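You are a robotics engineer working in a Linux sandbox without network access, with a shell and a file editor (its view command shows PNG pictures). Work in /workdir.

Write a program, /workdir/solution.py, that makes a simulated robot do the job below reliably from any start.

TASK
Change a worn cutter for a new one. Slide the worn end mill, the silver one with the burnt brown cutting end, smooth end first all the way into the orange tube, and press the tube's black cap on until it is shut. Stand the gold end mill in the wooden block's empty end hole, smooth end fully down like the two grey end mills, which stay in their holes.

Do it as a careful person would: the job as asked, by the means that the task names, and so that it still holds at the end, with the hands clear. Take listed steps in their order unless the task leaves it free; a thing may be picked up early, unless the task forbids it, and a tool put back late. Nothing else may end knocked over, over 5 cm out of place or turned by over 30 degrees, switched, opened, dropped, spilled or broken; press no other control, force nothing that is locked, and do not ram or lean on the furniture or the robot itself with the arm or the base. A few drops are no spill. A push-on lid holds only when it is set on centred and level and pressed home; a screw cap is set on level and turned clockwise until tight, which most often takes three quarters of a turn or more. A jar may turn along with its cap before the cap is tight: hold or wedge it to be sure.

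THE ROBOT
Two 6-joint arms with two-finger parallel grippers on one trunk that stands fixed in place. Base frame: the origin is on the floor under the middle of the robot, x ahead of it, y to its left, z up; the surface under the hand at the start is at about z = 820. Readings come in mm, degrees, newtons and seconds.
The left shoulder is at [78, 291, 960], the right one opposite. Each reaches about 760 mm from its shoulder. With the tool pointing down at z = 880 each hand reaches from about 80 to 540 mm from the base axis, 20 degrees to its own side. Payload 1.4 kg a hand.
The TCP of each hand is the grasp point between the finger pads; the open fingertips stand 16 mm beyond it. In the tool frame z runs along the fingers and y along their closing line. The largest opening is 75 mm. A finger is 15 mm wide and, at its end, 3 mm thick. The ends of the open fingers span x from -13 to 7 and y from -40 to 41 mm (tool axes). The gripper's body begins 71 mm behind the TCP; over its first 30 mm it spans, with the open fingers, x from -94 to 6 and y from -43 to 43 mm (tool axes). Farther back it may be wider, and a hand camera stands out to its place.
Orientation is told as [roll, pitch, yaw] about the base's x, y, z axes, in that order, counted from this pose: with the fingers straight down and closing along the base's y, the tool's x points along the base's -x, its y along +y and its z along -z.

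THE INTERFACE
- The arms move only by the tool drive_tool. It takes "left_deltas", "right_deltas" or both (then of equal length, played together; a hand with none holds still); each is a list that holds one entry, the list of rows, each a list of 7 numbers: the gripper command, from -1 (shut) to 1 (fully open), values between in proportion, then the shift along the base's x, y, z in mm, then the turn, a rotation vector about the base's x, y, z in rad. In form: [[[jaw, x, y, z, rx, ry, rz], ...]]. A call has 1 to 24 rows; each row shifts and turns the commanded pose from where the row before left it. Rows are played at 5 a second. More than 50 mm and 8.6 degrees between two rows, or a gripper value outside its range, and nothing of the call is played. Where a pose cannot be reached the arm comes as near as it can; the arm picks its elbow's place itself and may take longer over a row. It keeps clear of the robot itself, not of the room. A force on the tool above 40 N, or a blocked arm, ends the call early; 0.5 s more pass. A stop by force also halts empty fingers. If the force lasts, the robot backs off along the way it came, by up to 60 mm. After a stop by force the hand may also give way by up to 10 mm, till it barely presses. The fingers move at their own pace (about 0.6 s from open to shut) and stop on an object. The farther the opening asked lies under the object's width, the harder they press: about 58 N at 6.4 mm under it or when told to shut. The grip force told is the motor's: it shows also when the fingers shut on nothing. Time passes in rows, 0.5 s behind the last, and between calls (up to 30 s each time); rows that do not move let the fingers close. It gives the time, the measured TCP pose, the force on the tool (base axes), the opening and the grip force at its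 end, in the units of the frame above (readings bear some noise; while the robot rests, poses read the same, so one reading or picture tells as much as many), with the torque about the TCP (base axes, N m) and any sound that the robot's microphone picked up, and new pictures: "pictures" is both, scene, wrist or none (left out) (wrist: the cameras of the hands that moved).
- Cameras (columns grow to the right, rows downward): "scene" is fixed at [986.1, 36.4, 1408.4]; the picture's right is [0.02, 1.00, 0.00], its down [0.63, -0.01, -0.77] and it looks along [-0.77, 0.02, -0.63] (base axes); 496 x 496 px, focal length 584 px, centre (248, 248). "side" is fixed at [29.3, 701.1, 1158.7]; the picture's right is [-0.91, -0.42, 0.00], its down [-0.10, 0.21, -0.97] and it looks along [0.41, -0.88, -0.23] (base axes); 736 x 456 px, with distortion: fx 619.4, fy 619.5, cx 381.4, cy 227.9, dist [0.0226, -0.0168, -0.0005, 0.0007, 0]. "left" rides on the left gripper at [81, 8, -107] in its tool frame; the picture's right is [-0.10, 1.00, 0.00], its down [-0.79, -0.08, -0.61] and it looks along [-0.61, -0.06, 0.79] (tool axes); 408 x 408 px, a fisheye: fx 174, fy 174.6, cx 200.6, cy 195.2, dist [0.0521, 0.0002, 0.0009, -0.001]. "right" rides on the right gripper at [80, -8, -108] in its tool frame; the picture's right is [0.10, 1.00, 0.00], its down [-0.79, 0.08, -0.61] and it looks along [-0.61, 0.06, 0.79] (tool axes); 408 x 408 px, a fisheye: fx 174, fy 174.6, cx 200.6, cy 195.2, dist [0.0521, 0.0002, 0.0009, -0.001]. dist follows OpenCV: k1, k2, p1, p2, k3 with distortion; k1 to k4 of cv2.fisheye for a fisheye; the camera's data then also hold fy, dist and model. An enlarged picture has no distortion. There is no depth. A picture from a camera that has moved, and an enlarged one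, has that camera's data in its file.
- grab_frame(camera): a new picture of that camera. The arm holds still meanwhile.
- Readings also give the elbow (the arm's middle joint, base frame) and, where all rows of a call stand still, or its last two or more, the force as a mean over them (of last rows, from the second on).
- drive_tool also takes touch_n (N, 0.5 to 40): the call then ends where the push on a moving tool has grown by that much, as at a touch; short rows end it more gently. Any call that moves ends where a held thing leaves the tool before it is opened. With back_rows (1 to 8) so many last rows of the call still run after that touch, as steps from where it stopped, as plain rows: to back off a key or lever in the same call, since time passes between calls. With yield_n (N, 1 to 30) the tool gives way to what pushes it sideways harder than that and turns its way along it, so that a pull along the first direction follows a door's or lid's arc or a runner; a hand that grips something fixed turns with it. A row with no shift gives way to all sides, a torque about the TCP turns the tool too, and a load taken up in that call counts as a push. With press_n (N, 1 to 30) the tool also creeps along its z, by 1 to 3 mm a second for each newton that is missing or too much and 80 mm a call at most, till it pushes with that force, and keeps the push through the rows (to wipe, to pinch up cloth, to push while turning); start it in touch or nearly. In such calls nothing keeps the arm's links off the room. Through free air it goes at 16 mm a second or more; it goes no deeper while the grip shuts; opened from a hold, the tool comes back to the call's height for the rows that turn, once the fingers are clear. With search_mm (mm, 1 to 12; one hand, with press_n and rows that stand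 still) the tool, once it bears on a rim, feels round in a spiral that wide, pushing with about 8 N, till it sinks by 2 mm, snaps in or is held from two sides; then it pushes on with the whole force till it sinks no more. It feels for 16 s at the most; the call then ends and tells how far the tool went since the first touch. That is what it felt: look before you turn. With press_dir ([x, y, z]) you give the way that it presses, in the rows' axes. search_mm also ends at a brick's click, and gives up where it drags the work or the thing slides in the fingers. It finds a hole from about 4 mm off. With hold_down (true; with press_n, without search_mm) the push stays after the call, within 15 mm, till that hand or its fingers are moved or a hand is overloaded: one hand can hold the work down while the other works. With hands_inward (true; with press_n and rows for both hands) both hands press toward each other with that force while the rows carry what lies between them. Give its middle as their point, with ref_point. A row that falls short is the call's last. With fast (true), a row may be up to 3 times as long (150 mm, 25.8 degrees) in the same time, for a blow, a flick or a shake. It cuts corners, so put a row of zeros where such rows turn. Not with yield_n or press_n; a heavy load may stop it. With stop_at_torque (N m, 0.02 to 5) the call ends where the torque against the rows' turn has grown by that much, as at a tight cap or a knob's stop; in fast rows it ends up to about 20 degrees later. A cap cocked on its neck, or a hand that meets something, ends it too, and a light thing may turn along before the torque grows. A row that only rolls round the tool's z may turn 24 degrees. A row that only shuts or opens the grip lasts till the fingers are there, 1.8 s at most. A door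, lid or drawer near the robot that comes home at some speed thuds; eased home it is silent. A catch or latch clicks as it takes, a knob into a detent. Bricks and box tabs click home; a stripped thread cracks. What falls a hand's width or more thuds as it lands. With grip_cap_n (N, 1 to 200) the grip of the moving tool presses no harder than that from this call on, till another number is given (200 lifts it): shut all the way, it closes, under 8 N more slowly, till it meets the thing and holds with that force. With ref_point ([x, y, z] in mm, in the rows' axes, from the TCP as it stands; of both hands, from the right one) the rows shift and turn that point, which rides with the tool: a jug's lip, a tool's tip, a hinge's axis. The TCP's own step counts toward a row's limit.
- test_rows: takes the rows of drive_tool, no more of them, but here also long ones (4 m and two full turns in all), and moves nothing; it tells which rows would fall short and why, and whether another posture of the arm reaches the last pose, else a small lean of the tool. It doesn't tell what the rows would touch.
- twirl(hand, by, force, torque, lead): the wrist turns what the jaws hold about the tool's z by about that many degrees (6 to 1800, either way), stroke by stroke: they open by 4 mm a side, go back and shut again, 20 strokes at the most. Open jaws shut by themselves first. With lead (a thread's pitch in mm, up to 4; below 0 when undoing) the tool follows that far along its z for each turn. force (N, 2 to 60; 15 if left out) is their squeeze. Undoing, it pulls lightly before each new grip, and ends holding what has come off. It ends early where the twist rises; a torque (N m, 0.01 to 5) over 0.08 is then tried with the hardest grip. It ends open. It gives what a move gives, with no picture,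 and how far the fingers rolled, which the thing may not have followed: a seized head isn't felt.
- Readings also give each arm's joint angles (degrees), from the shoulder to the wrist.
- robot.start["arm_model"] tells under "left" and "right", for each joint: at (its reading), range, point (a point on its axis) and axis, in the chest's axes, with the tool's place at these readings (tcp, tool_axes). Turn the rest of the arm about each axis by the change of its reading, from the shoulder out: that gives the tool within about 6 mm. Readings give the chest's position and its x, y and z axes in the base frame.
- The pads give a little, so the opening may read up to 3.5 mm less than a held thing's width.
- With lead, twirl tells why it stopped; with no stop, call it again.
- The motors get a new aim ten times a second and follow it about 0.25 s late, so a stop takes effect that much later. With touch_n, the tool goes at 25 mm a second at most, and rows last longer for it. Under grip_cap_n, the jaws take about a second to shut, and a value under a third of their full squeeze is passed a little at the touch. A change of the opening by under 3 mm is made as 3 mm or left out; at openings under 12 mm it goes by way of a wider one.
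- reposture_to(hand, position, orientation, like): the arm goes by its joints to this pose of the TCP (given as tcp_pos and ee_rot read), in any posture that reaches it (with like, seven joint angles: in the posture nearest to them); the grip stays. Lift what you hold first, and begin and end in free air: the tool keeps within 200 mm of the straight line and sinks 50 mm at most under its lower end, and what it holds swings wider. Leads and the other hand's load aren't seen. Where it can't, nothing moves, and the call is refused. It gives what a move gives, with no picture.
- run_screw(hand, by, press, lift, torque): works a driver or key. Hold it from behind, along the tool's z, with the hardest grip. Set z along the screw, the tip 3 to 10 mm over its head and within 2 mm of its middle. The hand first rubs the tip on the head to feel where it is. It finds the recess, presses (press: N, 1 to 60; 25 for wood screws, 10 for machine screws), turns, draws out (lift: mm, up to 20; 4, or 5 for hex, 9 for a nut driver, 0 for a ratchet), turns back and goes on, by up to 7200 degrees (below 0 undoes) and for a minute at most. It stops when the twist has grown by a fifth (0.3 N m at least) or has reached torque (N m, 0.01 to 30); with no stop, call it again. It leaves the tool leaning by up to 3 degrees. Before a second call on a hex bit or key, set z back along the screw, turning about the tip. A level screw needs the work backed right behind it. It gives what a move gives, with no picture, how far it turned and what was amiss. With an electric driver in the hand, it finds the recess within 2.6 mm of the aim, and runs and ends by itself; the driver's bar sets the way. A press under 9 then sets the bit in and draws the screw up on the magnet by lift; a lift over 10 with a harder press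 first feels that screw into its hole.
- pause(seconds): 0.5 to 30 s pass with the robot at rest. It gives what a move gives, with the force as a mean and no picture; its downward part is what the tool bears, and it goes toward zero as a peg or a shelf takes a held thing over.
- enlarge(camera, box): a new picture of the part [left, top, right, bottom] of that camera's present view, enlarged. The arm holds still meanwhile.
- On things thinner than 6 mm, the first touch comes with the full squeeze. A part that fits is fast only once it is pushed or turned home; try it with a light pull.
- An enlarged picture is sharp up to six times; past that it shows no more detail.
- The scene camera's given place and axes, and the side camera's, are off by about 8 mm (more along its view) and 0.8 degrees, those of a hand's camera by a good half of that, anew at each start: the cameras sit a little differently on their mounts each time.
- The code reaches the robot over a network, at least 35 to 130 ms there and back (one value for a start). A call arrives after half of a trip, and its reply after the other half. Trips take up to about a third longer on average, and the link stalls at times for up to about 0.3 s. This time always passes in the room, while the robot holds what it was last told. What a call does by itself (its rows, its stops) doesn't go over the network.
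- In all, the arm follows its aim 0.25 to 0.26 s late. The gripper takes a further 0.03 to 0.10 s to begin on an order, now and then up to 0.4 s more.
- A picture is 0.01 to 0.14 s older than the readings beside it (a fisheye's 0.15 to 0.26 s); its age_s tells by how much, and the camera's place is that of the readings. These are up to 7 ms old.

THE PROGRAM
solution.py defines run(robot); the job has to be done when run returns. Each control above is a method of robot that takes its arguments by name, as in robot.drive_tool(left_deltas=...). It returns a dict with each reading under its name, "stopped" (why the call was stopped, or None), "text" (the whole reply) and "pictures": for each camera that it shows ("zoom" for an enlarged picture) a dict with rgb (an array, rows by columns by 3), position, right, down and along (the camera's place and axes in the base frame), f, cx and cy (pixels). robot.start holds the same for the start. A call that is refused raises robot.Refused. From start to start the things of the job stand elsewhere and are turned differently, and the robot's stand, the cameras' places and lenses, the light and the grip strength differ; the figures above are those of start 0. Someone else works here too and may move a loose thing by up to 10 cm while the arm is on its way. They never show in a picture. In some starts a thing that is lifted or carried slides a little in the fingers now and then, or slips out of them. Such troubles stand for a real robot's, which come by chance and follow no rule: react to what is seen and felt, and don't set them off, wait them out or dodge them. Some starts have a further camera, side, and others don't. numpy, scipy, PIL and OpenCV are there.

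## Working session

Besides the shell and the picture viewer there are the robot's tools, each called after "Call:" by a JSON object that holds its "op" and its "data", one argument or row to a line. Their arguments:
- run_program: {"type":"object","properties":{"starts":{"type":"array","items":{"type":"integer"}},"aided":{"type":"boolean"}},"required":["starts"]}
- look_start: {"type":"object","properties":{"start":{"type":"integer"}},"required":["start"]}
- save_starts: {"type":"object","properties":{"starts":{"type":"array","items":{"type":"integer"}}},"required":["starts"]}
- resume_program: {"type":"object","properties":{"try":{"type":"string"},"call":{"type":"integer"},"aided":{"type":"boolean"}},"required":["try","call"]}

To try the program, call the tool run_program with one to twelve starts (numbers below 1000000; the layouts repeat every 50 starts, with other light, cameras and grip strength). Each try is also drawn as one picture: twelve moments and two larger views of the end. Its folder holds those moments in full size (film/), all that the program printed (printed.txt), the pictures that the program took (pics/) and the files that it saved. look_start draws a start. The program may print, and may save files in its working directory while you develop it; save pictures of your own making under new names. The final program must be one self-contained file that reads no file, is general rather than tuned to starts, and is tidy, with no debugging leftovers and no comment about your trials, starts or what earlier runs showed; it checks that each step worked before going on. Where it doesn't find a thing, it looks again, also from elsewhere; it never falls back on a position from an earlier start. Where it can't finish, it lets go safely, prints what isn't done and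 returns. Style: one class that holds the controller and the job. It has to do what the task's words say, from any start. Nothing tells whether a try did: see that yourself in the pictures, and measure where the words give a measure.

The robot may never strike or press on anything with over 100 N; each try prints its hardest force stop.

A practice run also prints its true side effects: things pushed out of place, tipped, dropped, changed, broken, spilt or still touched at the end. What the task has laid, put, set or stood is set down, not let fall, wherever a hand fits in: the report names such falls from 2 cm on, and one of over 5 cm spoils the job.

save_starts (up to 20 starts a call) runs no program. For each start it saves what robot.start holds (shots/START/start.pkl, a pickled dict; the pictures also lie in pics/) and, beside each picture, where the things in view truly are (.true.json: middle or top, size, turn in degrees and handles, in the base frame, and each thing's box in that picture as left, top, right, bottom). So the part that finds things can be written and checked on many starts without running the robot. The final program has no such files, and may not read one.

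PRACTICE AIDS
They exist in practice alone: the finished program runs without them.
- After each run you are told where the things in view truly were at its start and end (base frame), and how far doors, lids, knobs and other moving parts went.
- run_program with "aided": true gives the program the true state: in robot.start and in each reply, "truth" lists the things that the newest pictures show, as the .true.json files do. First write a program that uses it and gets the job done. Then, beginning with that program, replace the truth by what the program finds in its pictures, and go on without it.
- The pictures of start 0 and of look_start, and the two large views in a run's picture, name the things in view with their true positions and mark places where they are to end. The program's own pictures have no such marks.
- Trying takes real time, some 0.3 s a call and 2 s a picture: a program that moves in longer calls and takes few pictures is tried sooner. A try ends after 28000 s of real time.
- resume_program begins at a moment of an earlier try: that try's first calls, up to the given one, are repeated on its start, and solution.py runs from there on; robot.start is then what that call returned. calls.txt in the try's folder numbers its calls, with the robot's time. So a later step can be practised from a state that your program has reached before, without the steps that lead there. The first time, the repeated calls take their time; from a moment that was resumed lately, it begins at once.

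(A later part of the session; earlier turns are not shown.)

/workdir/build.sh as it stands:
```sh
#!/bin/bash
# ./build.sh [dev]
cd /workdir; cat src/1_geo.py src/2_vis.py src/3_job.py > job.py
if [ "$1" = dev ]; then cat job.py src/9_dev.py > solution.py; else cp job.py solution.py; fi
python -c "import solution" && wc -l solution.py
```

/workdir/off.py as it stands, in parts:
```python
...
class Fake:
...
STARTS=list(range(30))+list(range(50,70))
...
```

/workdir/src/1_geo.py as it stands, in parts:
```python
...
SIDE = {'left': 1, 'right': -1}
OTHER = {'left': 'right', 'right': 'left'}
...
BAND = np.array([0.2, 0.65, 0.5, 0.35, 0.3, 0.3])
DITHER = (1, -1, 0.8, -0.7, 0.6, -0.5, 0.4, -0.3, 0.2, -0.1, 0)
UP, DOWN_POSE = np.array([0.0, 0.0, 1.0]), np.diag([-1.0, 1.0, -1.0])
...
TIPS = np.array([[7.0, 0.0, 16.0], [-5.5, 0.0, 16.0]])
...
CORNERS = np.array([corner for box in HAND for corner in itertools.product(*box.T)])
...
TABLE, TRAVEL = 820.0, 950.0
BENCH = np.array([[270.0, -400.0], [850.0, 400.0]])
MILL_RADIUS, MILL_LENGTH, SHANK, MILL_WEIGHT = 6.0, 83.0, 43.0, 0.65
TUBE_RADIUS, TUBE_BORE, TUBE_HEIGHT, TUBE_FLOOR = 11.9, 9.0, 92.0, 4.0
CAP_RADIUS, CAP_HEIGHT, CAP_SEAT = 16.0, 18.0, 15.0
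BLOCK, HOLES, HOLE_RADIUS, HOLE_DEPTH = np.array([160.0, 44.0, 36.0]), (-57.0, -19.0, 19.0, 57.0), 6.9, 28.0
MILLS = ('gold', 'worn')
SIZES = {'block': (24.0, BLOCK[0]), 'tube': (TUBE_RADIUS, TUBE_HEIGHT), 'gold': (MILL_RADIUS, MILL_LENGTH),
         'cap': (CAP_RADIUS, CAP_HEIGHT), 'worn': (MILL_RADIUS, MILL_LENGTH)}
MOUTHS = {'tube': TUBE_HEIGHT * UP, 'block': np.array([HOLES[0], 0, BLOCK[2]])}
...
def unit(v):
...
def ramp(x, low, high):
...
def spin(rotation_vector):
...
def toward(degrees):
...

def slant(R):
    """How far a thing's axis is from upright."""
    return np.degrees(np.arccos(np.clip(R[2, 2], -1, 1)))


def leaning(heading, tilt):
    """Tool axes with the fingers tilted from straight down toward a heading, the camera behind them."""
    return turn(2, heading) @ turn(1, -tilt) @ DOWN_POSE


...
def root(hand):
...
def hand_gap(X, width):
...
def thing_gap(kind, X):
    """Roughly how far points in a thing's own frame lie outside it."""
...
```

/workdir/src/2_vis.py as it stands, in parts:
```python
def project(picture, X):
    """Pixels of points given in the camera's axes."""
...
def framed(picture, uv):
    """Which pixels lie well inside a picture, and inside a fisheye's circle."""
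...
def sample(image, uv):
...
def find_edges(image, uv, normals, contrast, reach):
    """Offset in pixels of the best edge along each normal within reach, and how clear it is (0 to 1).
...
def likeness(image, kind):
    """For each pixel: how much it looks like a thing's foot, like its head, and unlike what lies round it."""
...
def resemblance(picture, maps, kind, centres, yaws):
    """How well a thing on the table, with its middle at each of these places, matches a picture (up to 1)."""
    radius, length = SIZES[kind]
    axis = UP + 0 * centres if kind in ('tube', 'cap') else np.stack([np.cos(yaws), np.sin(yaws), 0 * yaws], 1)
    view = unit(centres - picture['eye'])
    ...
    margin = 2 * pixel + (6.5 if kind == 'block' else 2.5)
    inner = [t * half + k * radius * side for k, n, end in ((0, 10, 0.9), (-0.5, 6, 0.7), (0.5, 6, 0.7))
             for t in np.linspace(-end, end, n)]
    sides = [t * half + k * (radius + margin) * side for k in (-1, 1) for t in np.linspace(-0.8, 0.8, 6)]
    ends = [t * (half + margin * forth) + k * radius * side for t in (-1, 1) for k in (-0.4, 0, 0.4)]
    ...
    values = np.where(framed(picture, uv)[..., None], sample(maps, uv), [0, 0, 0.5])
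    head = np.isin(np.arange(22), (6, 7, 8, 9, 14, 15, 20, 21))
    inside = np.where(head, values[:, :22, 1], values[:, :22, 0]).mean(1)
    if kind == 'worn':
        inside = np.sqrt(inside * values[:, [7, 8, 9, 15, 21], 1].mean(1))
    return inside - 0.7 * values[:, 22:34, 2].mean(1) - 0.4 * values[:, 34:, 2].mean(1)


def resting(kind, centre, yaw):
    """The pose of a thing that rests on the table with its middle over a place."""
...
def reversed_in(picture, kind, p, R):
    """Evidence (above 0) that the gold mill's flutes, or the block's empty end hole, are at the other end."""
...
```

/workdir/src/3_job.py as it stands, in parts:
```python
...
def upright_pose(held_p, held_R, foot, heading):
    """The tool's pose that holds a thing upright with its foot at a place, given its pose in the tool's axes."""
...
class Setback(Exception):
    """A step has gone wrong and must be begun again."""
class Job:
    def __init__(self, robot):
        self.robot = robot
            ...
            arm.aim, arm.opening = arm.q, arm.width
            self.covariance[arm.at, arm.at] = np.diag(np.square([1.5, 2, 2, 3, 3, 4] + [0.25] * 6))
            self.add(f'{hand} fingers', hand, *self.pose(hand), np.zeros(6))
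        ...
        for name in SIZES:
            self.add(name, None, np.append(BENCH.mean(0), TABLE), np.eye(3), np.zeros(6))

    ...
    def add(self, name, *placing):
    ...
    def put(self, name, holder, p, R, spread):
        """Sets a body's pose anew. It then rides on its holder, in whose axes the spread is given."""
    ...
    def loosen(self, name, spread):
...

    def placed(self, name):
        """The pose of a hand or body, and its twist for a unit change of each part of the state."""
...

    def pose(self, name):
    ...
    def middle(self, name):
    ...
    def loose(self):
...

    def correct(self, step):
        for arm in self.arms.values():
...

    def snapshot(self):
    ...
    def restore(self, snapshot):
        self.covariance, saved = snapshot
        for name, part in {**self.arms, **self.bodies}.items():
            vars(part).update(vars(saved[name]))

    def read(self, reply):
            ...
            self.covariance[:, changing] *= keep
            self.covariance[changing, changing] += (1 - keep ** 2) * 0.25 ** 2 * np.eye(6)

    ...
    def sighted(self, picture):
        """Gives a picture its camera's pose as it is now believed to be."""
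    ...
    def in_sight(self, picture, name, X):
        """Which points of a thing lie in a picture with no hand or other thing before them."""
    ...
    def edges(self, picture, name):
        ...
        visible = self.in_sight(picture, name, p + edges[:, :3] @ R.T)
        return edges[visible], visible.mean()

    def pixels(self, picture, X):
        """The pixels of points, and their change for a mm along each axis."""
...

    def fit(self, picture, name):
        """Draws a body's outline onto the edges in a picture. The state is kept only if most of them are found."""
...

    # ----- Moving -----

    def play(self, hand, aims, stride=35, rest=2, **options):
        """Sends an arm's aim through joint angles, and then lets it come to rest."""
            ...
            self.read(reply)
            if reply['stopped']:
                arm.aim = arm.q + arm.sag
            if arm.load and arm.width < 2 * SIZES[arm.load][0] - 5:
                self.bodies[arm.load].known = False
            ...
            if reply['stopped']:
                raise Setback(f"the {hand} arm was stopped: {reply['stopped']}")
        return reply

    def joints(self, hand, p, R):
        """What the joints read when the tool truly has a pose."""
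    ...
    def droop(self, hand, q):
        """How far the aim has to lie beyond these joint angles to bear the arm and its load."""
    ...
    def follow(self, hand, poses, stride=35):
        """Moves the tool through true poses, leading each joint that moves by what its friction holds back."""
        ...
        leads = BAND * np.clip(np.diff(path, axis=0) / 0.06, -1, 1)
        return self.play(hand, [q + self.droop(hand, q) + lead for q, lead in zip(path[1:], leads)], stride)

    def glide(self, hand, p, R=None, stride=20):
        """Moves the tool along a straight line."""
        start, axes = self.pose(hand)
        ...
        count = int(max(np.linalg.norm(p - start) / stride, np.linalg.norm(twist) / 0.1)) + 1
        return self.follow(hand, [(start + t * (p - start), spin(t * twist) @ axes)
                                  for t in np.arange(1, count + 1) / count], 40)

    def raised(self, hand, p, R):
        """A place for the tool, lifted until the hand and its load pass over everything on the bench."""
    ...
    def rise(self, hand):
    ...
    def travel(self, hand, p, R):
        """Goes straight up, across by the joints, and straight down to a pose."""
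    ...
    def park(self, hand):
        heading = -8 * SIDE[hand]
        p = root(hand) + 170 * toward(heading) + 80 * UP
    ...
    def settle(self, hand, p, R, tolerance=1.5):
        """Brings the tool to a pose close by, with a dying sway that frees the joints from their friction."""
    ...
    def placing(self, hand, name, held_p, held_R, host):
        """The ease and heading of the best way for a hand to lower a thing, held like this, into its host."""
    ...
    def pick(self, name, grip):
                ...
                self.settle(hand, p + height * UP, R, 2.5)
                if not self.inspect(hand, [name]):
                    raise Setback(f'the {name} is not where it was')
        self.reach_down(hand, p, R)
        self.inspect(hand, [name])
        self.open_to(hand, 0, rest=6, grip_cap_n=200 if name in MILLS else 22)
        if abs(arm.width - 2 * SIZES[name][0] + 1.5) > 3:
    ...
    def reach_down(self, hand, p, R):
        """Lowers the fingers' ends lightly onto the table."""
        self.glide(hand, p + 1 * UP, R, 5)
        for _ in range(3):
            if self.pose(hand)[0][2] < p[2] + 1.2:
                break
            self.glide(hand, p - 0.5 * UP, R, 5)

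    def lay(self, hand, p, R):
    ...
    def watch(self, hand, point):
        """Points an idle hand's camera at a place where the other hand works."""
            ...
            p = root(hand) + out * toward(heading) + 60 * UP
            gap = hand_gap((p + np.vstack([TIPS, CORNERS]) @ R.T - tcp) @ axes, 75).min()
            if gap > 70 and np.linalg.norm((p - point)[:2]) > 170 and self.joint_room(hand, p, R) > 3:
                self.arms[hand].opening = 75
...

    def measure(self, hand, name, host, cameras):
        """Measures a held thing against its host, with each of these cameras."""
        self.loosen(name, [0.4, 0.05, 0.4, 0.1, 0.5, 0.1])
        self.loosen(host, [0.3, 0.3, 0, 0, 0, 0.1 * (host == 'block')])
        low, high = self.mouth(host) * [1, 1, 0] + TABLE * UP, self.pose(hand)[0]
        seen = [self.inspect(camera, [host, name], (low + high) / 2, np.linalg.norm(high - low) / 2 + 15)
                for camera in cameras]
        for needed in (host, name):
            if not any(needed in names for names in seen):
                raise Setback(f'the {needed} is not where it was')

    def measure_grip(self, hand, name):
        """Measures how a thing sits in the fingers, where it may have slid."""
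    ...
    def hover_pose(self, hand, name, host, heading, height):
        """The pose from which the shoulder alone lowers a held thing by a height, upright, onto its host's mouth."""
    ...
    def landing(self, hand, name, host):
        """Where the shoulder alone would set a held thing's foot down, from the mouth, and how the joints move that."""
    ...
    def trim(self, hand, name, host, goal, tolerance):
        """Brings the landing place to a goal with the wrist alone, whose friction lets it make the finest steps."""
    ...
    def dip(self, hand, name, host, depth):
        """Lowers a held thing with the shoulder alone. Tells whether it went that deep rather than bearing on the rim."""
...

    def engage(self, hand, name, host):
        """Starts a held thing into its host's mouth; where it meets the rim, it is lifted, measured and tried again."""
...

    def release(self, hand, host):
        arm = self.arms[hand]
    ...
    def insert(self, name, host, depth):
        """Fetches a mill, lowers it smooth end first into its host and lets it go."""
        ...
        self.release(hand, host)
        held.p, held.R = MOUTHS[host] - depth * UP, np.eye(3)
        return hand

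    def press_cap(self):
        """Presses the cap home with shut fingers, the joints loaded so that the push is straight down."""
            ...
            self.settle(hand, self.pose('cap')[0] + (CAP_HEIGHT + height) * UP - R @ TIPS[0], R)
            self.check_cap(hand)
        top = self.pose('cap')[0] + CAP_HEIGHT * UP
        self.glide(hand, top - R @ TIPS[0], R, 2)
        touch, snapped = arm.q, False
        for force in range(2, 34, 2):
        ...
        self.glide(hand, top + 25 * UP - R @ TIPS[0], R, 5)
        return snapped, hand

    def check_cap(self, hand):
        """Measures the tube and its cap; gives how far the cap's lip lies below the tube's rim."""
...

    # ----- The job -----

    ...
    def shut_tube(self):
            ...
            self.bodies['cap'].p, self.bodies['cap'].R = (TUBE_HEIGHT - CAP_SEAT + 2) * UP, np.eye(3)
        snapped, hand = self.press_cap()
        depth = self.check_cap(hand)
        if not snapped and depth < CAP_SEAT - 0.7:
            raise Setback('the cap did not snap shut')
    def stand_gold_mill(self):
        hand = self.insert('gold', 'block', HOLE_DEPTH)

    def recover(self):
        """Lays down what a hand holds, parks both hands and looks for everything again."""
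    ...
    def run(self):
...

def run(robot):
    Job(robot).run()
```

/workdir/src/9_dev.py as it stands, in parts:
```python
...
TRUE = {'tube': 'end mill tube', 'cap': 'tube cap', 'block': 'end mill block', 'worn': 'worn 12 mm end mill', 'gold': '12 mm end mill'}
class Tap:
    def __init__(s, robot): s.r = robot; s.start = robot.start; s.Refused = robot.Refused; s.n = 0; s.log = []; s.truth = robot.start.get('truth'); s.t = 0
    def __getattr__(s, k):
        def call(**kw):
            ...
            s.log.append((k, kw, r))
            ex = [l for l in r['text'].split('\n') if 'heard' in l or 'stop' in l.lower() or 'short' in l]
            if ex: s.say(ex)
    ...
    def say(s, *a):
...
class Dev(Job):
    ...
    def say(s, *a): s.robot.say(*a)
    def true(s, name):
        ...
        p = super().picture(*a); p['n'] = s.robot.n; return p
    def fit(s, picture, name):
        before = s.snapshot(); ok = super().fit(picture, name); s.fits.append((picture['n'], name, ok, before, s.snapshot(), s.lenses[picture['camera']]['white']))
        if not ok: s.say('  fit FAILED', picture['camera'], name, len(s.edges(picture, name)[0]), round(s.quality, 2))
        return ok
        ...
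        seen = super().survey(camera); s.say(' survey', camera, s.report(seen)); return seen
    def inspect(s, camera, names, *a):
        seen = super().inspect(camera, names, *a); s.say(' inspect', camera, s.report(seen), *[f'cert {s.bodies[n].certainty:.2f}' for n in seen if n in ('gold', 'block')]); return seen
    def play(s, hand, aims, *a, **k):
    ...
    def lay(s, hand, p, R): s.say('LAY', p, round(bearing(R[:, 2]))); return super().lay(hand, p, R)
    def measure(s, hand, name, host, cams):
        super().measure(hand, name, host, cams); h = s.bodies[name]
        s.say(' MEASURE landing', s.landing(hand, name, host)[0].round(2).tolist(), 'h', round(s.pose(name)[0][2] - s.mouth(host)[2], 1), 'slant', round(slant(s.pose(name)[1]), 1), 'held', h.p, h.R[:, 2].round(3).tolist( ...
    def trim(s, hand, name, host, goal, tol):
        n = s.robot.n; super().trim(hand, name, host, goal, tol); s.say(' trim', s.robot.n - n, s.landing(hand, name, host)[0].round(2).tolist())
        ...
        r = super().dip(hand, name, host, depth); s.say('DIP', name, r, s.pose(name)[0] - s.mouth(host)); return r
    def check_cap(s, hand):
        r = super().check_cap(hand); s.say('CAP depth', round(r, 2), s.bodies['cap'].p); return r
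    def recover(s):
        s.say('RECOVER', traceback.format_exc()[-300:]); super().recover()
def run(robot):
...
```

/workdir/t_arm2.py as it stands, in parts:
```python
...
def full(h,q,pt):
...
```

View /workdir/a.png

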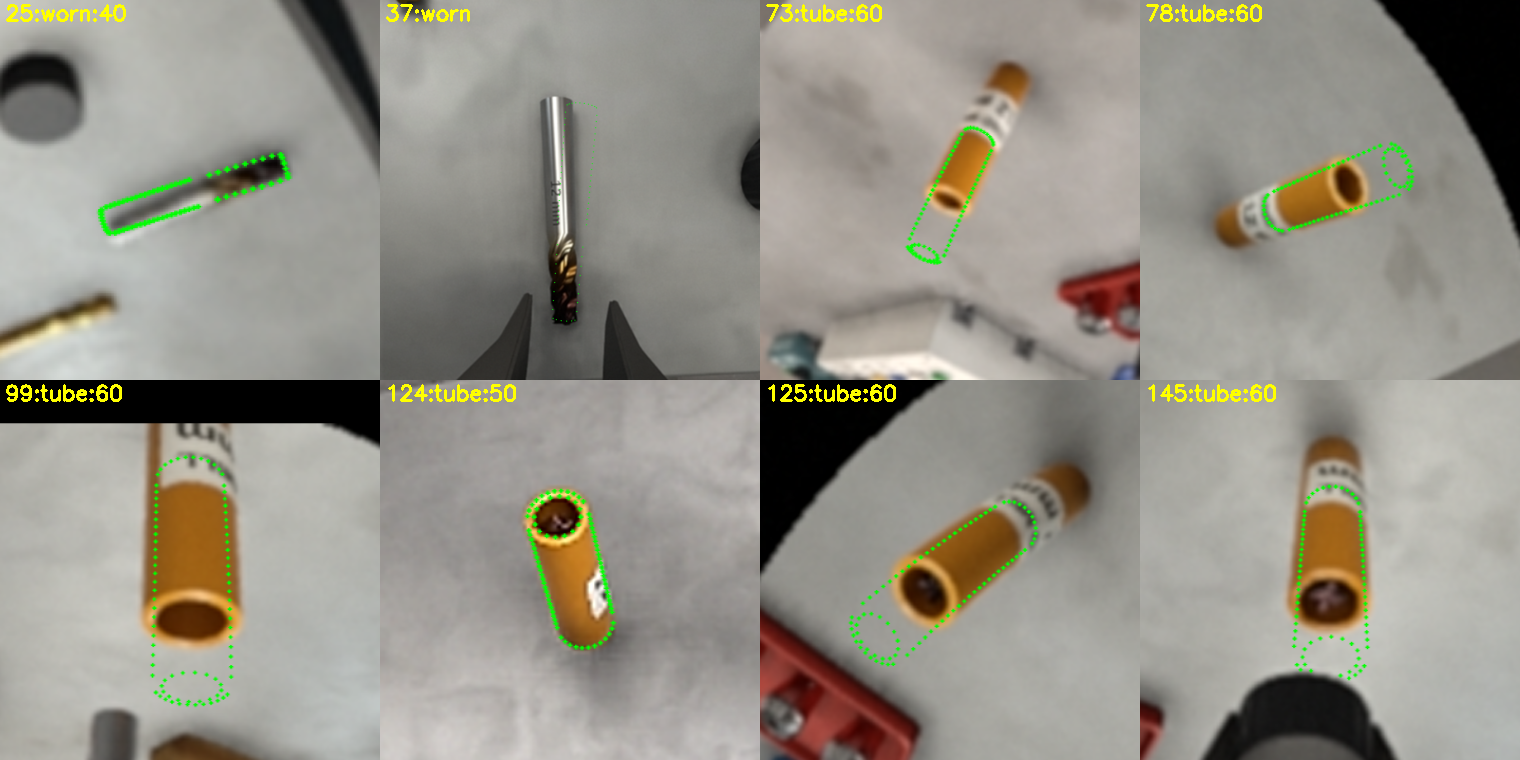

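```bash
cd /workdir && cp -r src old/src_v1 && python - <<'E'
import re
p='src/2_vis.py'; s=open(p).read()
s=s.replace("""    head = np.isin(np.arange(22), (6, 7, 8, 9, 14, 15, 20, 21))
    inside = np.where(head, values[:, :22, 1], values[:, :22, 0]).mean(1)
    if kind == 'worn':
        inside = np.sqrt(inside * values[:, [7, 8, 9, 15, 21], 1].mean(1))
""","""    inside = np.where(places > 0.2, values[:, :22, 1], values[:, :22, 0])
    weights = np.ones(22)
    if kind == 'tube':  # A white label may cover it above its foot.
        weights = np.select([places < -0.8, places < 0], [4, 0], 1)
    inside = inside @ weights / weights.sum()
    if kind == 'worn':
        inside = np.sqrt(inside * values[:, :22, 1][:, places > 0.45].mean(1))
""")
s=s.replace("""    inner = [t * half + k * radius * side for k, n, end in ((0, 10, 0.9), (-0.5, 6, 0.7), (0.5, 6, 0.7))
             for t in np.linspace(-end, end, n)]
""","""    places = np.concatenate([np.linspace(-0.9, 0.9, 10), *[np.linspace(-0.7, 0.7, 6)] * 2])
    inner = [t * half + k * radius * side for t, k in zip(places, np.repeat([0, -0.5, 0.5], [10, 6, 6]))]
""")
open(p,'w').write(s)

p='src/1_geo.py'; s=open(p).read()
s=s.replace("""DITHER = (""","""PLAY = np.array([0.25, 0.3, 0.3, 0.4, 0.4, 0.5])
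DITHER = (""")
s=s.replace("""SIZES = {'block': (24.0, BLOCK[0]), 'tube': (TUBE_RADIUS, TUBE_HEIGHT), 'gold': (MILL_RADIUS, MILL_LENGTH),
         'cap': (CAP_RADIUS, CAP_HEIGHT), 'worn': (MILL_RADIUS, MILL_LENGTH)}""","""SIZES = {'cap': (CAP_RADIUS, CAP_HEIGHT), 'tube': (TUBE_RADIUS, TUBE_HEIGHT), 'block': (24.0, BLOCK[0]),
         'gold': (MILL_RADIUS, MILL_LENGTH), 'worn': (MILL_RADIUS, MILL_LENGTH)}""")
open(p,'w').write(s)

p='src/3_job.py'; s=open(p).read()
s=s.replace("np.diag(np.square([1.5, 2, 2, 3, 3, 4] + [0.25] * 6))","np.diag(np.square([1.5, 2, 2, 3, 3, 4, *PLAY]))")
s=s.replace("(1 - keep ** 2) * 0.25 ** 2 * np.eye(6)","(1 - keep ** 2) * np.diag(PLAY ** 2)")
s=s.replace("self.add(name, None, np.append(BENCH.mean(0), TABLE), np.eye(3), np.zeros(6))","self.add(name, None, *resting(name, BENCH.mean(0), 0), np.zeros(6))")
s=s.replace("""        self.covariance, saved = snapshot
""","""        self.covariance, saved = copy.deepcopy(snapshot)
""")
s=s.replace("""    def placed(self, name):""","""    def unsettle(self, name, shift, yaw):
        \"\"\"Allows that a thing on the table has slid and turned by about this much.\"\"\"
        self.loosen(name, [shift, shift, 0, 0, 0, yaw * (name not in ('tube', 'cap'))])

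    def placed(self, name):""")
s=s.replace("""    def correct(self, step):""","""    def face(self, name):
        \"\"\"What a thing is recognised by: the tube by its cap, once that is on.\"\"\"
        return 'cap' if self.bodies['cap'].holder == name else name

    def correct(self, step):""")
a=s.index("    def fit(self, picture, name):"); b=s.index("    # ----- Moving -----")
new='''    def fit(self, picture, name, least=0.55):
        """Draws a body's outline onto the edges in a picture. The state is kept only if enough of them are found."""
        saved, C = self.snapshot(), self.covariance
        moved = np.zeros(len(C))
        for k in range(11):
            self.sighted(picture)
            p, R, twist = self.placed(name)
            if k % 5 == 0:
                edges, _ = self.edges(picture, name)
            if len(edges) < 10:
                break
            X = p + edges[:, :3] @ R.T
            uv, slope = self.pixels(picture, X)
            normals = unit(np.einsum('nij,nj->ni', slope, edges[:, 3:6] @ R.T))[:, ::-1] * [1, -1]
            normals *= np.sign(np.einsum('ni,nij,nj->n', normals, slope, edges[:, 6:9] @ R.T))[:, None]
            slope = np.einsum('ni,nij->nj', normals, slope)
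            scale = np.linalg.norm(slope, axis=1)
            J = np.hstack([slope, np.cross(X, slope)]) @ (twist - picture['twist'])
            noise = np.hypot(0.3, edges[:, 12] * scale)
            widest = np.where((edges[:, 8] == 0) & (name in MILLS), 4, 12) * scale
            doubt = 0.7 ** k * np.minimum(3 * np.sqrt(np.abs((J @ C * J).sum(1))) + 1.5 * scale, widest)
            offset, clear = find_edges(picture['image'], uv, normals, edges[:, 9:12],
                                       np.clip(np.maximum(doubt, 3 * noise + 0.8), 1.5, 45))
            trust = ramp(clear, 0.1, 0.35)
            weight = trust / (1 + (offset / np.maximum(1.5 * noise + 0.3, 0.4 * doubt)) ** 2) ** 2 / (2 * noise) ** 2
            # Blur and shadows shift and swell the whole outline a little, which says nothing about the pose.
            blur = np.column_stack([normals, np.ones(len(X))]) * (0.7 if name == 'worn' else 0.35)
            share = np.linalg.solve(np.eye(3) + blur.T * weight @ blur, blur.T * weight)
            pull = C @ J.T * weight @ (np.eye(len(X)) - blur @ share)
            gain = np.linalg.inv(np.eye(len(C)) + pull @ J)
            step = gain @ (pull @ offset - moved)
            self.correct(step)
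            moved += step
        else:
            found = trust * (np.abs(offset - blur @ share @ offset) < 0.4 + 2 * noise)
            by_direction = np.linalg.solve(normals.T @ normals + 2 * np.eye(2), normals.T * found @ normals + np.eye(2))
            self.quality = found.mean(), np.linalg.eigvals(by_direction).real.min()
            if found.mean() > least and np.linalg.eigvals(by_direction).real.min() > least - 0.2:
                self.covariance = (gain @ C + C @ gain.T) / 2
                self.sighted(picture)
                return True
        self.restore(saved)
        self.sighted(picture)
        return False

    def locate(self, picture, name, reach):
        """The score, middle and heading of the best match for a thing, within reach of its last place."""
        maps = likeness(picture['image'], name)
        radius, length = SIZES[name]
        upright, step = name in ('tube', 'cap'), min(radius * 0.6, 8)
        grid = np.stack(np.meshgrid(*[np.arange(-reach, reach + 1, step)] * 2, [0]), -1).reshape(-1, 3)
        centres = grid[np.linalg.norm(grid, axis=1) <= reach] + self.middle(name)
        centres = centres[((centres[:, :2] > BENCH[0]) & (centres[:, :2] < BENCH[1])).all(1)]
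        for other in self.loose():
            if self.bodies[other].known and self.face(other) != name:
                p, R = self.pose(other)
                centres = centres[thing_gap(other, (centres - p) @ R) > 5]
        spine = centres[:, None] + np.outer((-0.35, 0, 0.35), UP) * length * upright
        uv = project(picture, (spine - picture['eye']) @ picture['axes'])
        centres = centres[(sample(maps, uv)[..., :2].max(2) * framed(picture, uv)).max(1) > 0.3]
        if name not in ('block', 'tube') and reach > 100:
            centres = centres[self.in_sight(picture, name, centres)]
        if not len(centres):
            return 0.0, None, 0.0
        yaws = np.radians([0] if upright else np.arange(0, 360 if name == 'worn' else 180, 12))
        scores = np.array([resemblance(picture, maps, name, centres, np.full(len(centres), yaw)) for yaw in yaws])
        k, i = np.unravel_index(scores.argmax(), scores.shape)
        nudges = np.array(list(itertools.product(np.linspace(-1, 1, 9), repeat=3)))
        centres = centres[i] + nudges * [1.5 * step, 1.5 * step, 0]
        yaws = yaws[k] + 0.15 * nudges[:, 2] * (not upright)
        scores = resemblance(picture, maps, name, centres, yaws)
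        weights = np.exp((scores - scores.max()) / 0.02)
        yaw = np.degrees(weights @ yaws / weights.sum())
        if name in ('gold', 'block') and np.cos(np.radians(yaw - self.heading(name))) < 0:
            yaw += 180
        return scores.max(), weights @ centres / weights.sum(), yaw

    def sighting(self, picture, name):
        """How the pixel of a thing's middle changes with the state, and its covariance for a mm along each axis."""
        X = self.middle(name)
        slope = self.pixels(picture, X)[1]
        return np.hstack([slope, np.cross(X, slope)]) @ (self.placed(name)[2] - picture['twist']), slope @ slope.T

    def take_in(self, picture, name, centre):
        """Takes in a rough sighting of a thing's middle, unless it is too far from where the thing should be."""
        J, metric = self.sighting(picture, name)
        miss = self.pixels(picture, centre)[0] - self.pixels(picture, self.middle(name))[0]
        spread = J @ self.covariance @ J.T + 2.5 ** 2 * metric + 0.7 ** 2 * np.eye(2)
        if miss @ np.linalg.solve(spread, miss) > 16:
            return False
        # The sighting only gives the outline its start, so the covariance is left for the outline to narrow.
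        self.correct(self.covariance @ J.T @ np.linalg.solve(spread, miss))
        self.sighted(picture)
        return True

    def track(self, picture, name):
        """Measures a thing that should still be where it was."""
        face = self.face(name)
        J, metric = self.sighting(self.sighted(picture), face)
        doubt = np.sqrt(np.trace(np.linalg.solve(metric, J @ self.covariance @ J.T)))
        if doubt < 4 and self.fit(picture, face):
            return True
        saved = self.snapshot()
        score, centre, _ = self.locate(picture, face, min(3 * doubt + 12, 90))
        if score > 0.35 and self.take_in(picture, face, centre) and self.fit(picture, face):
            return True
        self.restore(saved)
        return False

    def adopt(self, picture, name, centre, yaw):
        """Believes that a thing rests at a new place if its outline is found there."""
        saved, face = self.snapshot(), self.face(name)
        for nudge in (0, 5, -5) if name in MILLS else (0,):
            self.put(name, None, *resting(name, centre, yaw + nudge), [0, 0, 0.1, 0, 0, 0])
            self.unsettle(name, 40, 4)
            self.bodies[name].known = True
            if self.edges(self.sighted(picture), face)[1] > 0.55 and self.fit(picture, face):
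                return True
            self.restore(saved)
        return False

    def seek(self, picture, name):
        """Looks for a thing near its last place, then all over the bench; an enlarged picture has to bear it out."""
        saved, face = self.snapshot(), self.face(name)
        for reach in (130, 500) if self.bodies[name].known else (500,):
            score, centre, yaw = self.locate(self.sighted(picture), face, reach)
            if score > (0.45 if face in ('tube', 'block') else 0.55) and self.adopt(picture, name, centre, yaw):
                self.bodies[name].certainty = 0.0
                self.unsettle(name, 1.5, 2)
                if self.inspect(picture['camera'], [face], least=0.7):
                    return True
                self.restore(saved)
        return False

    def survey(self, camera):
        """Looks at all loose things in a camera's view, follows those that have moved, and names those it saw."""
        picture = self.picture(camera)
        known = [name for name in self.loose() if self.bodies[name].known]
        due = [name for name in known if self.edges(picture, self.face(name))[1] > 0.6]
        for name in due:
            self.unsettle(name, 0.3, 0.3)
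        start = best = self.snapshot()
        seen = []
        # The first thing sets the camera for the rest. If several then fail, it was the wrong one to begin with.
        for first in range(len(due)):
            tracked = [name for name in due[first:] + due[:first] if self.track(picture, name)]
            if len(tracked) > len(seen):
                seen, best = tracked, self.snapshot()
            if len(seen) >= max(len(due) - 1, 2):
                break
            self.restore(start)
            if camera in SIDE:
                self.slacken(camera, 8)
        self.restore(best)
        return seen + [name for name in self.loose()
                       if name not in seen and (name in due or name not in known) and self.seek(picture, name)]

    def inspect(self, camera, names, point=None, size=None, least=0.55):
        """Measures things in an enlarged picture, and names those that it confirmed."""
        if point is None:
            point, size = self.middle(names[0]), SIZES[names[0]][1] / 2 + 25
        picture = self.picture(camera, point, size)
        seen = [name for name in names if self.fit(picture, name, least)]
        for name in seen:
            thing = self.bodies[name]
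            if name in ('gold', 'block') and 'gold' in self.loose() and self.edges(picture, name)[1] > 0.7:
                thing.certainty -= reversed_in(picture, name, *self.pose(name))
                if thing.certainty < 0 and self.adopt(picture, name, self.middle(name), self.heading(name) + 180):
                    thing.certainty *= -1
        return seen

    def search(self):
        """Looks for all loose things: with the scene camera, then with the hands' cameras from more and more places."""
        seen = self.survey('scene')
        for heading, out in ((35, 330), (55, 380), (15, 380), (40, 240), (30, 480)):
            for hand, s in SIDE.items():
                if set(seen) >= set(self.loose()):
                    return
                self.travel(hand, root(hand) + out * toward(-s * heading) + 70 * UP, leaning(-s * heading, 35))
                seen += self.survey(hand)
                self.park(hand)
        missing = [name for name in self.loose() if name not in seen]
        if missing:
            raise Setback(f"not found on the bench: {', '.join(missing)}")

'''
s=s[:a]+new+s[b:]
s=s.replace("""            self.covariance[changing, changing] += (1 - keep ** 2) * np.diag(PLAY ** 2)
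""","""            self.slacken(hand, 1 - keep ** 2)

    def slacken(self, hand, share):
        \"\"\"Allows for a share of the play in an arm's joints.\"\"\"
        at = self.arms[hand].at
        self.covariance[at, at][6:, 6:] += share * np.diag(PLAY ** 2)
""")
open(p,'w').write(s)
E
./build.sh dev
cat > t_scene.py <<'E'
from off import *
from multiprocessing import Pool
def one(i):
    r=Fake(i); j=Job(r); t0=time.time(); seen=j.survey('scene')
    E={k:j.middle(k)-r.true[k] for k in seen}; m=np.median(list(E.values()),0)
    bad=[k for k in seen if np.linalg.norm(E[k]-m)>10 or (k in('block','gold','worn') and np.cos(np.radians(j.heading(k)-(90 if k=='block' else 180)))<.99)]
    miss=[k for k in SIZES if k not in seen]
    return f"{i} miss {miss} bad {[(k,E[k],round(j.heading(k))) for k in bad]} {time.time()-t0:.1f}" if miss or bad else None
print(*[x for x in Pool(4).map(one,STARTS) if x],sep='\n')
E
nproc; export OMP_NUM_THREADS=1; time python t_scene.py
```

```text
1378 solution.py
2
0 miss ['gold'] bad [] 2.8
1 miss ['tube', 'gold'] bad [] 2.5
2 miss ['tube', 'block', 'gold', 'worn'] bad [] 2.7
3 miss ['tube', 'block', 'gold'] bad [] 1.4
4 miss ['tube', 'block', 'gold', 'worn'] bad [] 3.8
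5 miss ['tube', 'block', 'gold', 'worn'] bad [] 6.8
6 miss ['block', 'gold', 'worn'] bad [] 7.8
7 miss ['tube', 'gold'] bad [] 3.4
8 miss ['tube', 'block', 'gold'] bad [] 1.3
9 miss ['block', 'gold', 'worn'] bad [] 2.6
10 miss ['tube', 'gold'] bad [] 3.6
11 miss ['tube', 'block', 'gold'] bad [] 4.8
12 miss ['tube', 'block', 'gold'] bad [] 3.1
13 miss ['block', 'gold'] bad [] 3.5
14 miss ['block', 'gold'] bad [] 2.8
15 miss ['tube', 'block', 'gold'] bad [] 3.7
16 miss ['tube', 'block', 'gold'] bad [] 1.4
17 miss ['gold', 'worn'] bad [] 1.4
18 miss ['tube', 'block', 'gold', 'worn'] bad [] 5.8
19 miss ['tube', 'gold'] bad [] 3.5
20 miss ['tube', 'gold', 'worn'] bad [] 4.6
21 miss ['cap', 'tube', 'gold', 'worn'] bad [] 5.2
22 miss ['block', 'gold', 'worn'] bad [] 2.1
23 miss ['tube', 'block', 'gold'] bad [] 2.9
24 miss ['block', 'gold', 'worn'] bad [] 1.2
25 miss ['tube', 'gold'] bad [] 1.5
26 miss ['tube', 'block', 'gold'] bad [] 1.4
27 miss ['tube', 'gold'] bad [] 1.2
28 miss ['tube', 'gold'] bad [] 1.5
29 miss ['tube', 'gold'] bad [] 2.6
50 miss ['gold'] bad [] 2.2
51 miss ['tube', 'gold'] bad [] 2.9
52 miss ['tube', 'gold', 'worn'] bad [] 2.9
53 miss ['tube', 'gold'] bad [] 2.3
54 miss ['tube', 'gold'] bad [] 3.1
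55 miss ['cap', 'tube', 'block', 'gold', 'worn'] bad [] 3.8
56 miss ['cap', 'tube', 'gold'] bad [] 3.2
57 miss ['tube', 'gold'] bad [] 2.7
58 miss ['tube', 'block', 'gold'] bad [] 1.9
59 miss ['tube', 'block', 'gold'] bad [] 2.6
60 miss ['tube', 'gold'] bad [] 3.3
61 miss ['tube', 'gold'] bad [] 4.3
62 miss ['tube', 'gold'] bad [] 1.9
63 miss ['tube', 'gold'] bad [] 1.5
64 miss ['gold'] bad [('block', array([-3.6,  1. , -0. ]), -90)] 2.7
65 miss ['tube', 'gold'] bad [] 2.8
66 miss ['tube', 'gold'] bad [] 1.9
67 miss ['block', 'gold'] bad [] 3.1
68 miss ['cap', 'gold'] bad [] 2.7
69 miss ['tube', 'gold', 'worn'] bad [] 3.1
numpy/_core/fromnumeric.py:3860: RuntimeWarning: Mean of empty slice.
  return _methods._mean(a, axis=axis, dtype=dtype,
numpy/_core/_methods.py:144: RuntimeWarning: invalid value encountered in scalar divide
  ret = ret.dtype.type(ret / rcount)

real	0m38.973s
user	1m14.482s
sys	0m1.566s
```

```bash
cd /workdir && sed -i 's/^def one(i):/class J2(Job):\n    def inspect(s,c,names,*a,**k): return names\ndef one(i):/; s/j=Job(r); t0/j=J2(r); t0/; s/np.cos(np.radians(j.heading(k)-(90 if k==.block. else 180)))<.99/abs(np.cos(np.radians(j.heading(k)-(90 if k=="block" else 180))))<.99/; s/Pool(4)/Pool(2)/' t_scene.py && export OMP_NUM_THREADS=1; time python t_scene.py 2>&1 | tail -40
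```

```text
2 miss [] bad [('worn', array([-10.8,  -3.7,   0. ]), -170)] 1.1
4 miss [] bad [('worn', array([6.2, 4.7, 0. ]), -171)] 1.3
8 miss ['block'] bad [] 1.0
9 miss ['block'] bad [] 1.0
11 miss ['block'] bad [] 1.2
12 miss ['block'] bad [] 1.0
13 miss ['block', 'gold'] bad [] 1.1
14 miss ['block'] bad [] 0.8
15 miss ['block'] bad [('gold', array([135.8, -26.6,   0. ]), 91)] 1.0
21 miss [] bad [('cap', array([387., 172.,  -0.]), 0)] 1.6
22 miss ['block'] bad [] 0.9
24 miss ['block'] bad [] 0.9
55 miss [] bad [('worn', array([3.1, 7.9, 0. ]), -171)] 1.5
56 miss ['cap'] bad [] 1.3
58 miss ['block'] bad [] 1.1
68 miss ['cap'] bad [] 1.3
real	0m30.565s
user	0m57.210s
sys	0m0.723s
```

```bash
cd /workdir && python - <<'E'
p='src/3_job.py'; s=open(p).read()
def rep(a,b,cnt=1):
    global s
    assert s.count(a)>=1,a
    s=s.replace(a,b)
rep("return edges[visible], visible.mean()","return edges[visible], visible.mean()")
rep("""            if reply['stopped']:
                arm.aim = arm.q + arm.sag
            if arm.load and""","""            short = 'out of reach' in reply['text']
            if reply['stopped'] or short:
                arm.aim = arm.q + self.droop(hand, arm.q)
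            if arm.load and""")
rep("""                raise Setback(f"the {hand} arm was stopped: {reply['stopped']}")
        return reply""","""                raise Setback(f"the {hand} arm was stopped: {reply['stopped']}")
            if short:
                break
        return reply""")
rep("""        return self.play(hand, [q + self.droop(hand, q) + lead for q, lead in zip(path[1:], leads)], stride)
""","""        self.play(hand, [q + self.droop(hand, q) + lead for q, lead in zip(path[1:], leads)], stride)
        if np.linalg.norm(self.pose(hand)[0] - poses[-1][0]) > 35:
            raise Setback(f'the {hand} hand did not get where it was sent')
""")
rep("""        return self.follow(hand, [(start + t * (p - start), spin(t * twist) @ axes)
                                  for t in np.arange(1, count + 1) / count], 40)""","""        shares = np.arange(1, count + 1) / count
        self.follow(hand, [(start + t * (p - start), spin(t * twist) @ axes) for t in shares], 40)""")
rep("heading = -8 * SIDE[hand]","heading = 40 * SIDE[hand]")
rep("""                if not self.inspect(hand, [name]):
                    raise Setback(f'the {name} is not where it was')
        self.reach_down(hand, p, R)
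        self.inspect(hand, [name])
""","""                self.unsettle(name, 1.5, 2.5)
                if not self.inspect(hand, [name]):
                    self.rise(hand)
                    self.unsettle(name, 3, 4)
                    self.survey('scene')
                    return False
        self.reach_down(hand, p, R)
        self.unsettle(name, 0.5, 1)
        self.inspect(hand, [name])
""")
rep("""        self.glide(hand, p + 1 * UP, R, 5)
        for _ in range(3):
            if self.pose(hand)[0][2] < p[2] + 1.2:
                break
            self.glide(hand, p - 0.5 * UP, R, 5)
""","""        self.glide(hand, p + 1.5 * UP, R, 5)
        if self.pose(hand)[0][2] > p[2] + 3:
            self.glide(hand, p - 0.5 * UP, R, 5)
""")
rep("""            gap = hand_gap((p + np.vstack([TIPS, CORNERS]) @ R.T - tcp) @ axes, 75).min()
""","""            points = p + np.vstack([TIPS, CORNERS]) @ R.T - tcp
            gap = min(hand_gap((points + drop * UP) @ axes, 75).min() for drop in (0, 50, 100))
""")
rep("self.loosen(host, [0.3, 0.3, 0, 0, 0, 0.1 * (host == 'block')])","self.unsettle(host, 0.3, 0.1)")
a=s.index("    def engage(self"); b=s.index("    def release(self")
s=s[:a]+'''    def approach(self, hand, name, host):
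        """Brings a held thing over its host, with the other hand looking on. Gives the hand's heading."""
        held = self.bodies[name]
        self.rise(hand)
        self.measure_grip(hand, name)
        for _ in range(3):
            mouth = self.mouth(host)
            ease, heading = self.placing(hand, name, held.p, held.R, host)
            if ease < 0:
                raise Setback(f'the {name} cannot be brought to the {host}')
            self.park(OTHER[hand])
            p, R = upright_pose(held.p, held.R, mouth + 30 * UP, heading)
            self.travel(hand, self.raised(hand, p, R), R)
            self.watch(OTHER[hand], mouth)
            if host not in self.survey('scene') + self.survey(OTHER[hand]) + self.survey(hand):
                break
            self.measure_grip(hand, name)
            shift = np.linalg.norm(self.mouth(host) - mouth)
            if shift < 15 and self.placing(hand, name, held.p, held.R, host)[0] > ease - 3:
                p, R = self.hover_pose(hand, name, host, heading, 22)
                self.glide(hand, p, R)
                self.settle(hand, p, R, 3)
                if self.measure(hand, name, host):
                    return heading
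                self.rise(hand)
        raise Setback(f'the {host} is not where it was')

    def engage(self, hand, name, host):
        """Starts a held thing into its host's mouth; where it meets the rim, it is lifted, measured and tried again."""
        tolerance = 1.0 if name == 'worn' else 0.3
        heading = self.approach(hand, name, host)
        goals = [(0, 0)] * 3 + [(0.8, a) for a in range(0, 360, 60)] + [(1.5, a) for a in range(30, 390, 60)]
        for goal in (off * toward(angle)[:2] for off, angle in goals):
            self.settle(hand, *self.hover_pose(hand, name, host, heading, 9))
            for _ in range(4):
                if not self.measure(hand, name, host):
                    heading = self.approach(hand, name, host)
                    break
                if np.linalg.norm(self.landing(hand, name, host)[0] - goal) > 1.4 * tolerance:
                    self.trim(hand, name, host, goal, tolerance)
                    continue
                if self.dip(hand, name, host, 9 if name == 'cap' else 5):
                    return
                self.glide(hand, *self.hover_pose(hand, name, host, heading, 14), 4)
                break
        raise Setback(f'the {name} does not go into the {host}')

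'''+s[b:]
rep('''    def measure(self, hand, name, host, cameras):
        """Measures a held thing against its host, with each of these cameras."""''','''    def measure(self, hand, name, host):
        """Measures a held thing against its host with both hands' cameras. Tells whether both things were seen."""''')
rep("""        seen = [self.inspect(camera, [host, name], (low + high) / 2, np.linalg.norm(high - low) / 2 + 15)
                for camera in cameras]
        for needed in (host, name):
            if not any(needed in names for names in seen):
                raise Setback(f'the {needed} is not where it was')
""","""        seen = [self.inspect(camera, [host, name], (low + high) / 2, np.linalg.norm(high - low) / 2 + 15)
                for camera in (hand, OTHER[hand])]
        return {host, name} <= set(seen[0] + seen[1])
""")
a=s.index("    def check_cap(self"); b=s.index("    # ----- The job")
s=s[:a]+'''    def depth_in(self, name, host, cameras):
        """Measures how deep a thing sits in its host."""
        self.unsettle(host, 1, 0.5)
        self.loosen(name, [0.3, 0.3, 1, 0.7, 0.7, 0])
        point = self.mouth(host) - (35 * UP if host == 'tube' else -15 * UP)
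        seen = [found for camera in cameras for found in self.inspect(camera, [host, name], point, 72)]
        if not {host, name} <= set(seen):
            raise Setback(f'the {name} is not seen in the {host}')
        return MOUTHS[host][2] - self.bodies[name].p[2]

'''+s[b:]
rep("            self.check_cap(hand)\n","            self.depth_in('cap', 'tube', (hand, OTHER[hand]))\n")
rep("""        touch, snapped = arm.q, False""","""        snapped = False""")
rep("        return snapped, hand\n","        return snapped\n")
rep("""        snapped, hand = self.press_cap()
        depth = self.check_cap(hand)
""","""        snapped = self.press_cap()
        depth = self.depth_in('cap', 'tube', SIDE)
""")
rep("""        hand = self.insert('gold', 'block', HOLE_DEPTH)
""","""        if self.bodies['gold'].holder != 'block':
            self.insert('gold', 'block', HOLE_DEPTH)
        if self.depth_in('gold', 'block', self.lenses) < HOLE_DEPTH - 2.5:
            raise Setback('the gold mill is not fully down')
""")
rep("""        held.p, held.R = MOUTHS[host] - depth * UP, np.eye(3)
        return hand
""","""        held.p, held.R = MOUTHS[host] - depth * UP, np.eye(3)
""")
open(p,'w').write(s)
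p='src/9_dev.py'; s=open(p).read()
rep("""    def fit(s, picture, name):
        before = s.snapshot(); ok = super().fit(picture, name);""","""    def fit(s, picture, name, *a):
        s.quality = (0, 0); before = s.snapshot(); ok = super().fit(picture, name, *a);""")
rep("round(s.quality, 2))","np.round(s.quality, 2).tolist())")
rep("""    def inspect(s, camera, names, *a):
        seen = super().inspect(camera, names, *a);""","""    def inspect(s, camera, names, *a, **k):
        seen = super().inspect(camera, names, *a, **k);""")
rep("""    def measure(s, hand, name, host, cams):
        super().measure(hand, name, host, cams); h = s.bodies[name]""","""    def measure(s, hand, name, host):
        r = super().measure(hand, name, host); h = s.bodies[name]""")
rep("h.R[:, 2].round(3).tolist())\n","h.R[:, 2].round(3).tolist(), r); return r\n")
rep("""    def check_cap(s, hand):
        r = super().check_cap(hand); s.say('CAP depth', round(r, 2), s.bodies['cap'].p); return r""","""    def depth_in(s, name, *a):
        r = super().depth_in(name, *a); s.say('DEPTH', name, round(r, 2), s.bodies[name].p, round(slant(s.pose(name)[1]), 1)); return r""")
rep("    def recover(s):\n        s.say('RECOVER', traceback.format_exc()[-300:]);","    def recover(s):\n        s.say('RECOVER');")
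rep("def run(robot):\n    tap = Tap(robot); job = None","def run(robot):\n    global print\n    tap = Tap(robot); job = None; old = print\n    def print(*a, **k):\n        old(*a, **k)\n        if not k: tap.say('PRINT', *a)")
rep("'heard' in l or 'stop' in l.lower() or 'short' in l","'heard' in l or 'stop' in l.lower() or 'short' in l")
rep("class Tap:","def slant(R): return np.degrees(np.arccos(np.clip(R[2, 2], -1, 1)))\nclass Tap:")
open(p,'w').write(s)
p='src/1_geo.py'; s=open(p).read()
a=s.index("def slant(R)"); b=s.index("def leaning")
s=s[:a]+s[b:]
open(p,'w').write(s)
E
grep -n "old = print" -B3 -A5 src/9_dev.py; ./build.sh dev
```

```text
61-        s.say('RECOVER'); super().recover()
62-def run(robot):
63-    global print
64:    tap = Tap(robot); job = None; old = print
65-    def print(*a, **k):
66-        old(*a, **k)
67-        if not k: tap.say('PRINT', *a)
68-    try: job = Dev(tap); job.run()
69-    finally:
1398 solution.py
```

```bash
cd /workdir && sed -i 's/job = None; old = print/job = None; import builtins; old = builtins.print/' src/9_dev.py && ./build.sh dev
```

```text
1398 solution.py
```

Call:
{"op": "run_program", "data": {
  "starts": [3,0],
  "aided": true
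}}

```text
start 3: the program ran to its end; ended at 533 s after 318 calls; force stops 0; side effects: none; picture: runs/021_start3/film.png
truly, at the start (base frame, mm): worn 12 mm end mill middle [344.0, 100.0, 826.0], turned -90.0 degrees; tube top [398.0, -117.0, 824.0], turned -130.0 degrees; end mill tube middle [398.0, -117.0, 866.0], turned -130.0 degrees; 12 mm end mill middle [459.0, 150.0, 826.0], turned -90.0 degrees; fourth block hole top [620.0, 63.0, 828.0], turned -90.0 degrees; tube cap middle [360.0, 10.0, 829.0], turned -90.0 degrees; 12 mm end mill middle [620.0, 177.0, 869.0], turned -90.0 degrees; 12 mm end mill middle [620.0, 101.0, 869.0], turned -50.0 degrees; end mill block middle [620.0, 120.0, 838.0], turned -90.0 degrees; collet nut middle [620.0, 320.0, 927.0], turned -90.0 degrees; collet middle [626.0, -140.0, 844.0], turned -90.0 degrees; collet middle [626.0, -192.0, 844.0], turned -90.0 degrees; collet middle [626.0, -244.0, 844.0], turned -90.0 degrees; tool holder middle [449.0, 511.0, 1082.0], turned -90.0 degrees; collet chuck middle [620.0, 320.0, 882.0], turned -90.0 degrees; collet tray middle [650.0, -190.0, 829.0], turned -88.0 degrees
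truly, at the end (base frame, mm): worn 12 mm end mill middle [397.0, -116.0, 865.0], turned 54.0 degrees; tube top [398.0, -117.0, 824.0], turned -130.0 degrees; end mill tube middle [398.0, -117.0, 866.0], turned -130.0 degrees; 12 mm end mill middle [621.0, 63.0, 869.0], turned -51.0 degrees; fourth block hole top [620.0, 63.0, 828.0], turned -90.0 degrees; tool holder middle [362.0, 503.0, 1087.0], turned -90.0 degrees; tool holder middle [449.0, 511.0, 1082.0], turned -90.0 degrees; tool holder middle [554.0, 517.0, 1090.0], turned -90.0 degrees; tube cap middle [398.0, -117.0, 906.0], turned -106.0 degrees; collet nut middle [620.0, 320.0, 927.0], turned -90.0 degrees
truly, parts that move: bench scale tare button slides from 0 (shut) to 2 (open) mm: -0 at the start, -0 to -0 on the way, -0 at the end; measure button slides from 0 (shut) to 4 (open) mm: -0 at the start, -0 to -0 on the way, -0 at the end; main switch turns from 0 (shut) to 90 (open) degrees: 90 at the start, 90 to 90 on the way, 90 at the end; print button slides from 0 (shut) to 4 (open) mm: -0 at the start, -0 to -0 on the way, -0 at the end; clamp switch turns from 0 (shut) to 90 (open) degrees: 0 at the start, 0 to 0 on the way, 0 at the end

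start 0: the program ran to its end; ended at 663 s after 340 calls; force stops 0; side effects: tube tipped; tube was pushed out of place; picture: runs/021_start0/film.png
truly, at the start (base frame, mm): worn 12 mm end mill middle [344.0, 100.0, 826.0], turned -90.0 degrees; tube top [487.0, 61.0, 824.0], turned -115.0 degrees; end mill tube middle [487.0, 61.0, 866.0], turned -115.0 degrees; 12 mm end mill middle [459.0, 150.0, 826.0], turned -90.0 degrees; fourth block hole top [620.0, 63.0, 828.0], turned -90.0 degrees; tube cap middle [360.0, 10.0, 829.0], turned -90.0 degrees; tool holder middle [362.0, 503.0, 1087.0], turned -90.0 degrees; 12 mm end mill middle [620.0, 177.0, 869.0], turned -90.0 degrees; 12 mm end mill middle [620.0, 101.0, 869.0], turned -50.0 degrees; collet nut middle [620.0, 320.0, 927.0], turned -90.0 degrees; tool holder middle [449.0, 511.0, 1082.0], turned -90.0 degrees; end mill block middle [620.0, 120.0, 838.0], turned -90.0 degrees; collet chuck middle [620.0, 320.0, 882.0], turned -90.0 degrees; collet middle [626.0, -140.0, 844.0], turned -90.0 degrees; collet middle [626.0, -192.0, 844.0], turned -90.0 degrees; tool holder middle [554.0, 517.0, 1090.0], turned -90.0 degrees
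truly, at the end (base frame, mm): worn 12 mm end mill middle [536.0, 86.0, 831.0], turned -68.0 degrees; tube top [500.0, 63.0, 832.0], turned -52.0 degrees; end mill tube middle [535.0, 85.0, 834.0], turned -52.0 degrees; 12 mm end mill middle [459.0, 150.0, 826.0], turned -90.0 degrees; fourth block hole top [620.0, 63.0, 828.0], turned -90.0 degrees; tool holder middle [362.0, 503.0, 1087.0], turned -90.0 degrees; collet nut middle [620.0, 320.0, 927.0], turned -90.0 degrees
truly, parts that move: bench scale tare button slides from 0 (shut) to 2 (open) mm: -0 at the start, -0 to -0 on the way, -0 at the end; measure button slides from 0 (shut) to 4 (open) mm: -0 at the start, -0 to -0 on the way, -0 at the end
Setback: the left arm was stopped: stopped in row 1 (left hand): the arm was blocked (hand on something outside); the commanded pose is now the measured one.
Setback: not found on the bench: tube.
Setback: not found on the bench: tube.
Setback: not found on the bench: tube.
Not done: the tube is not shut.
```

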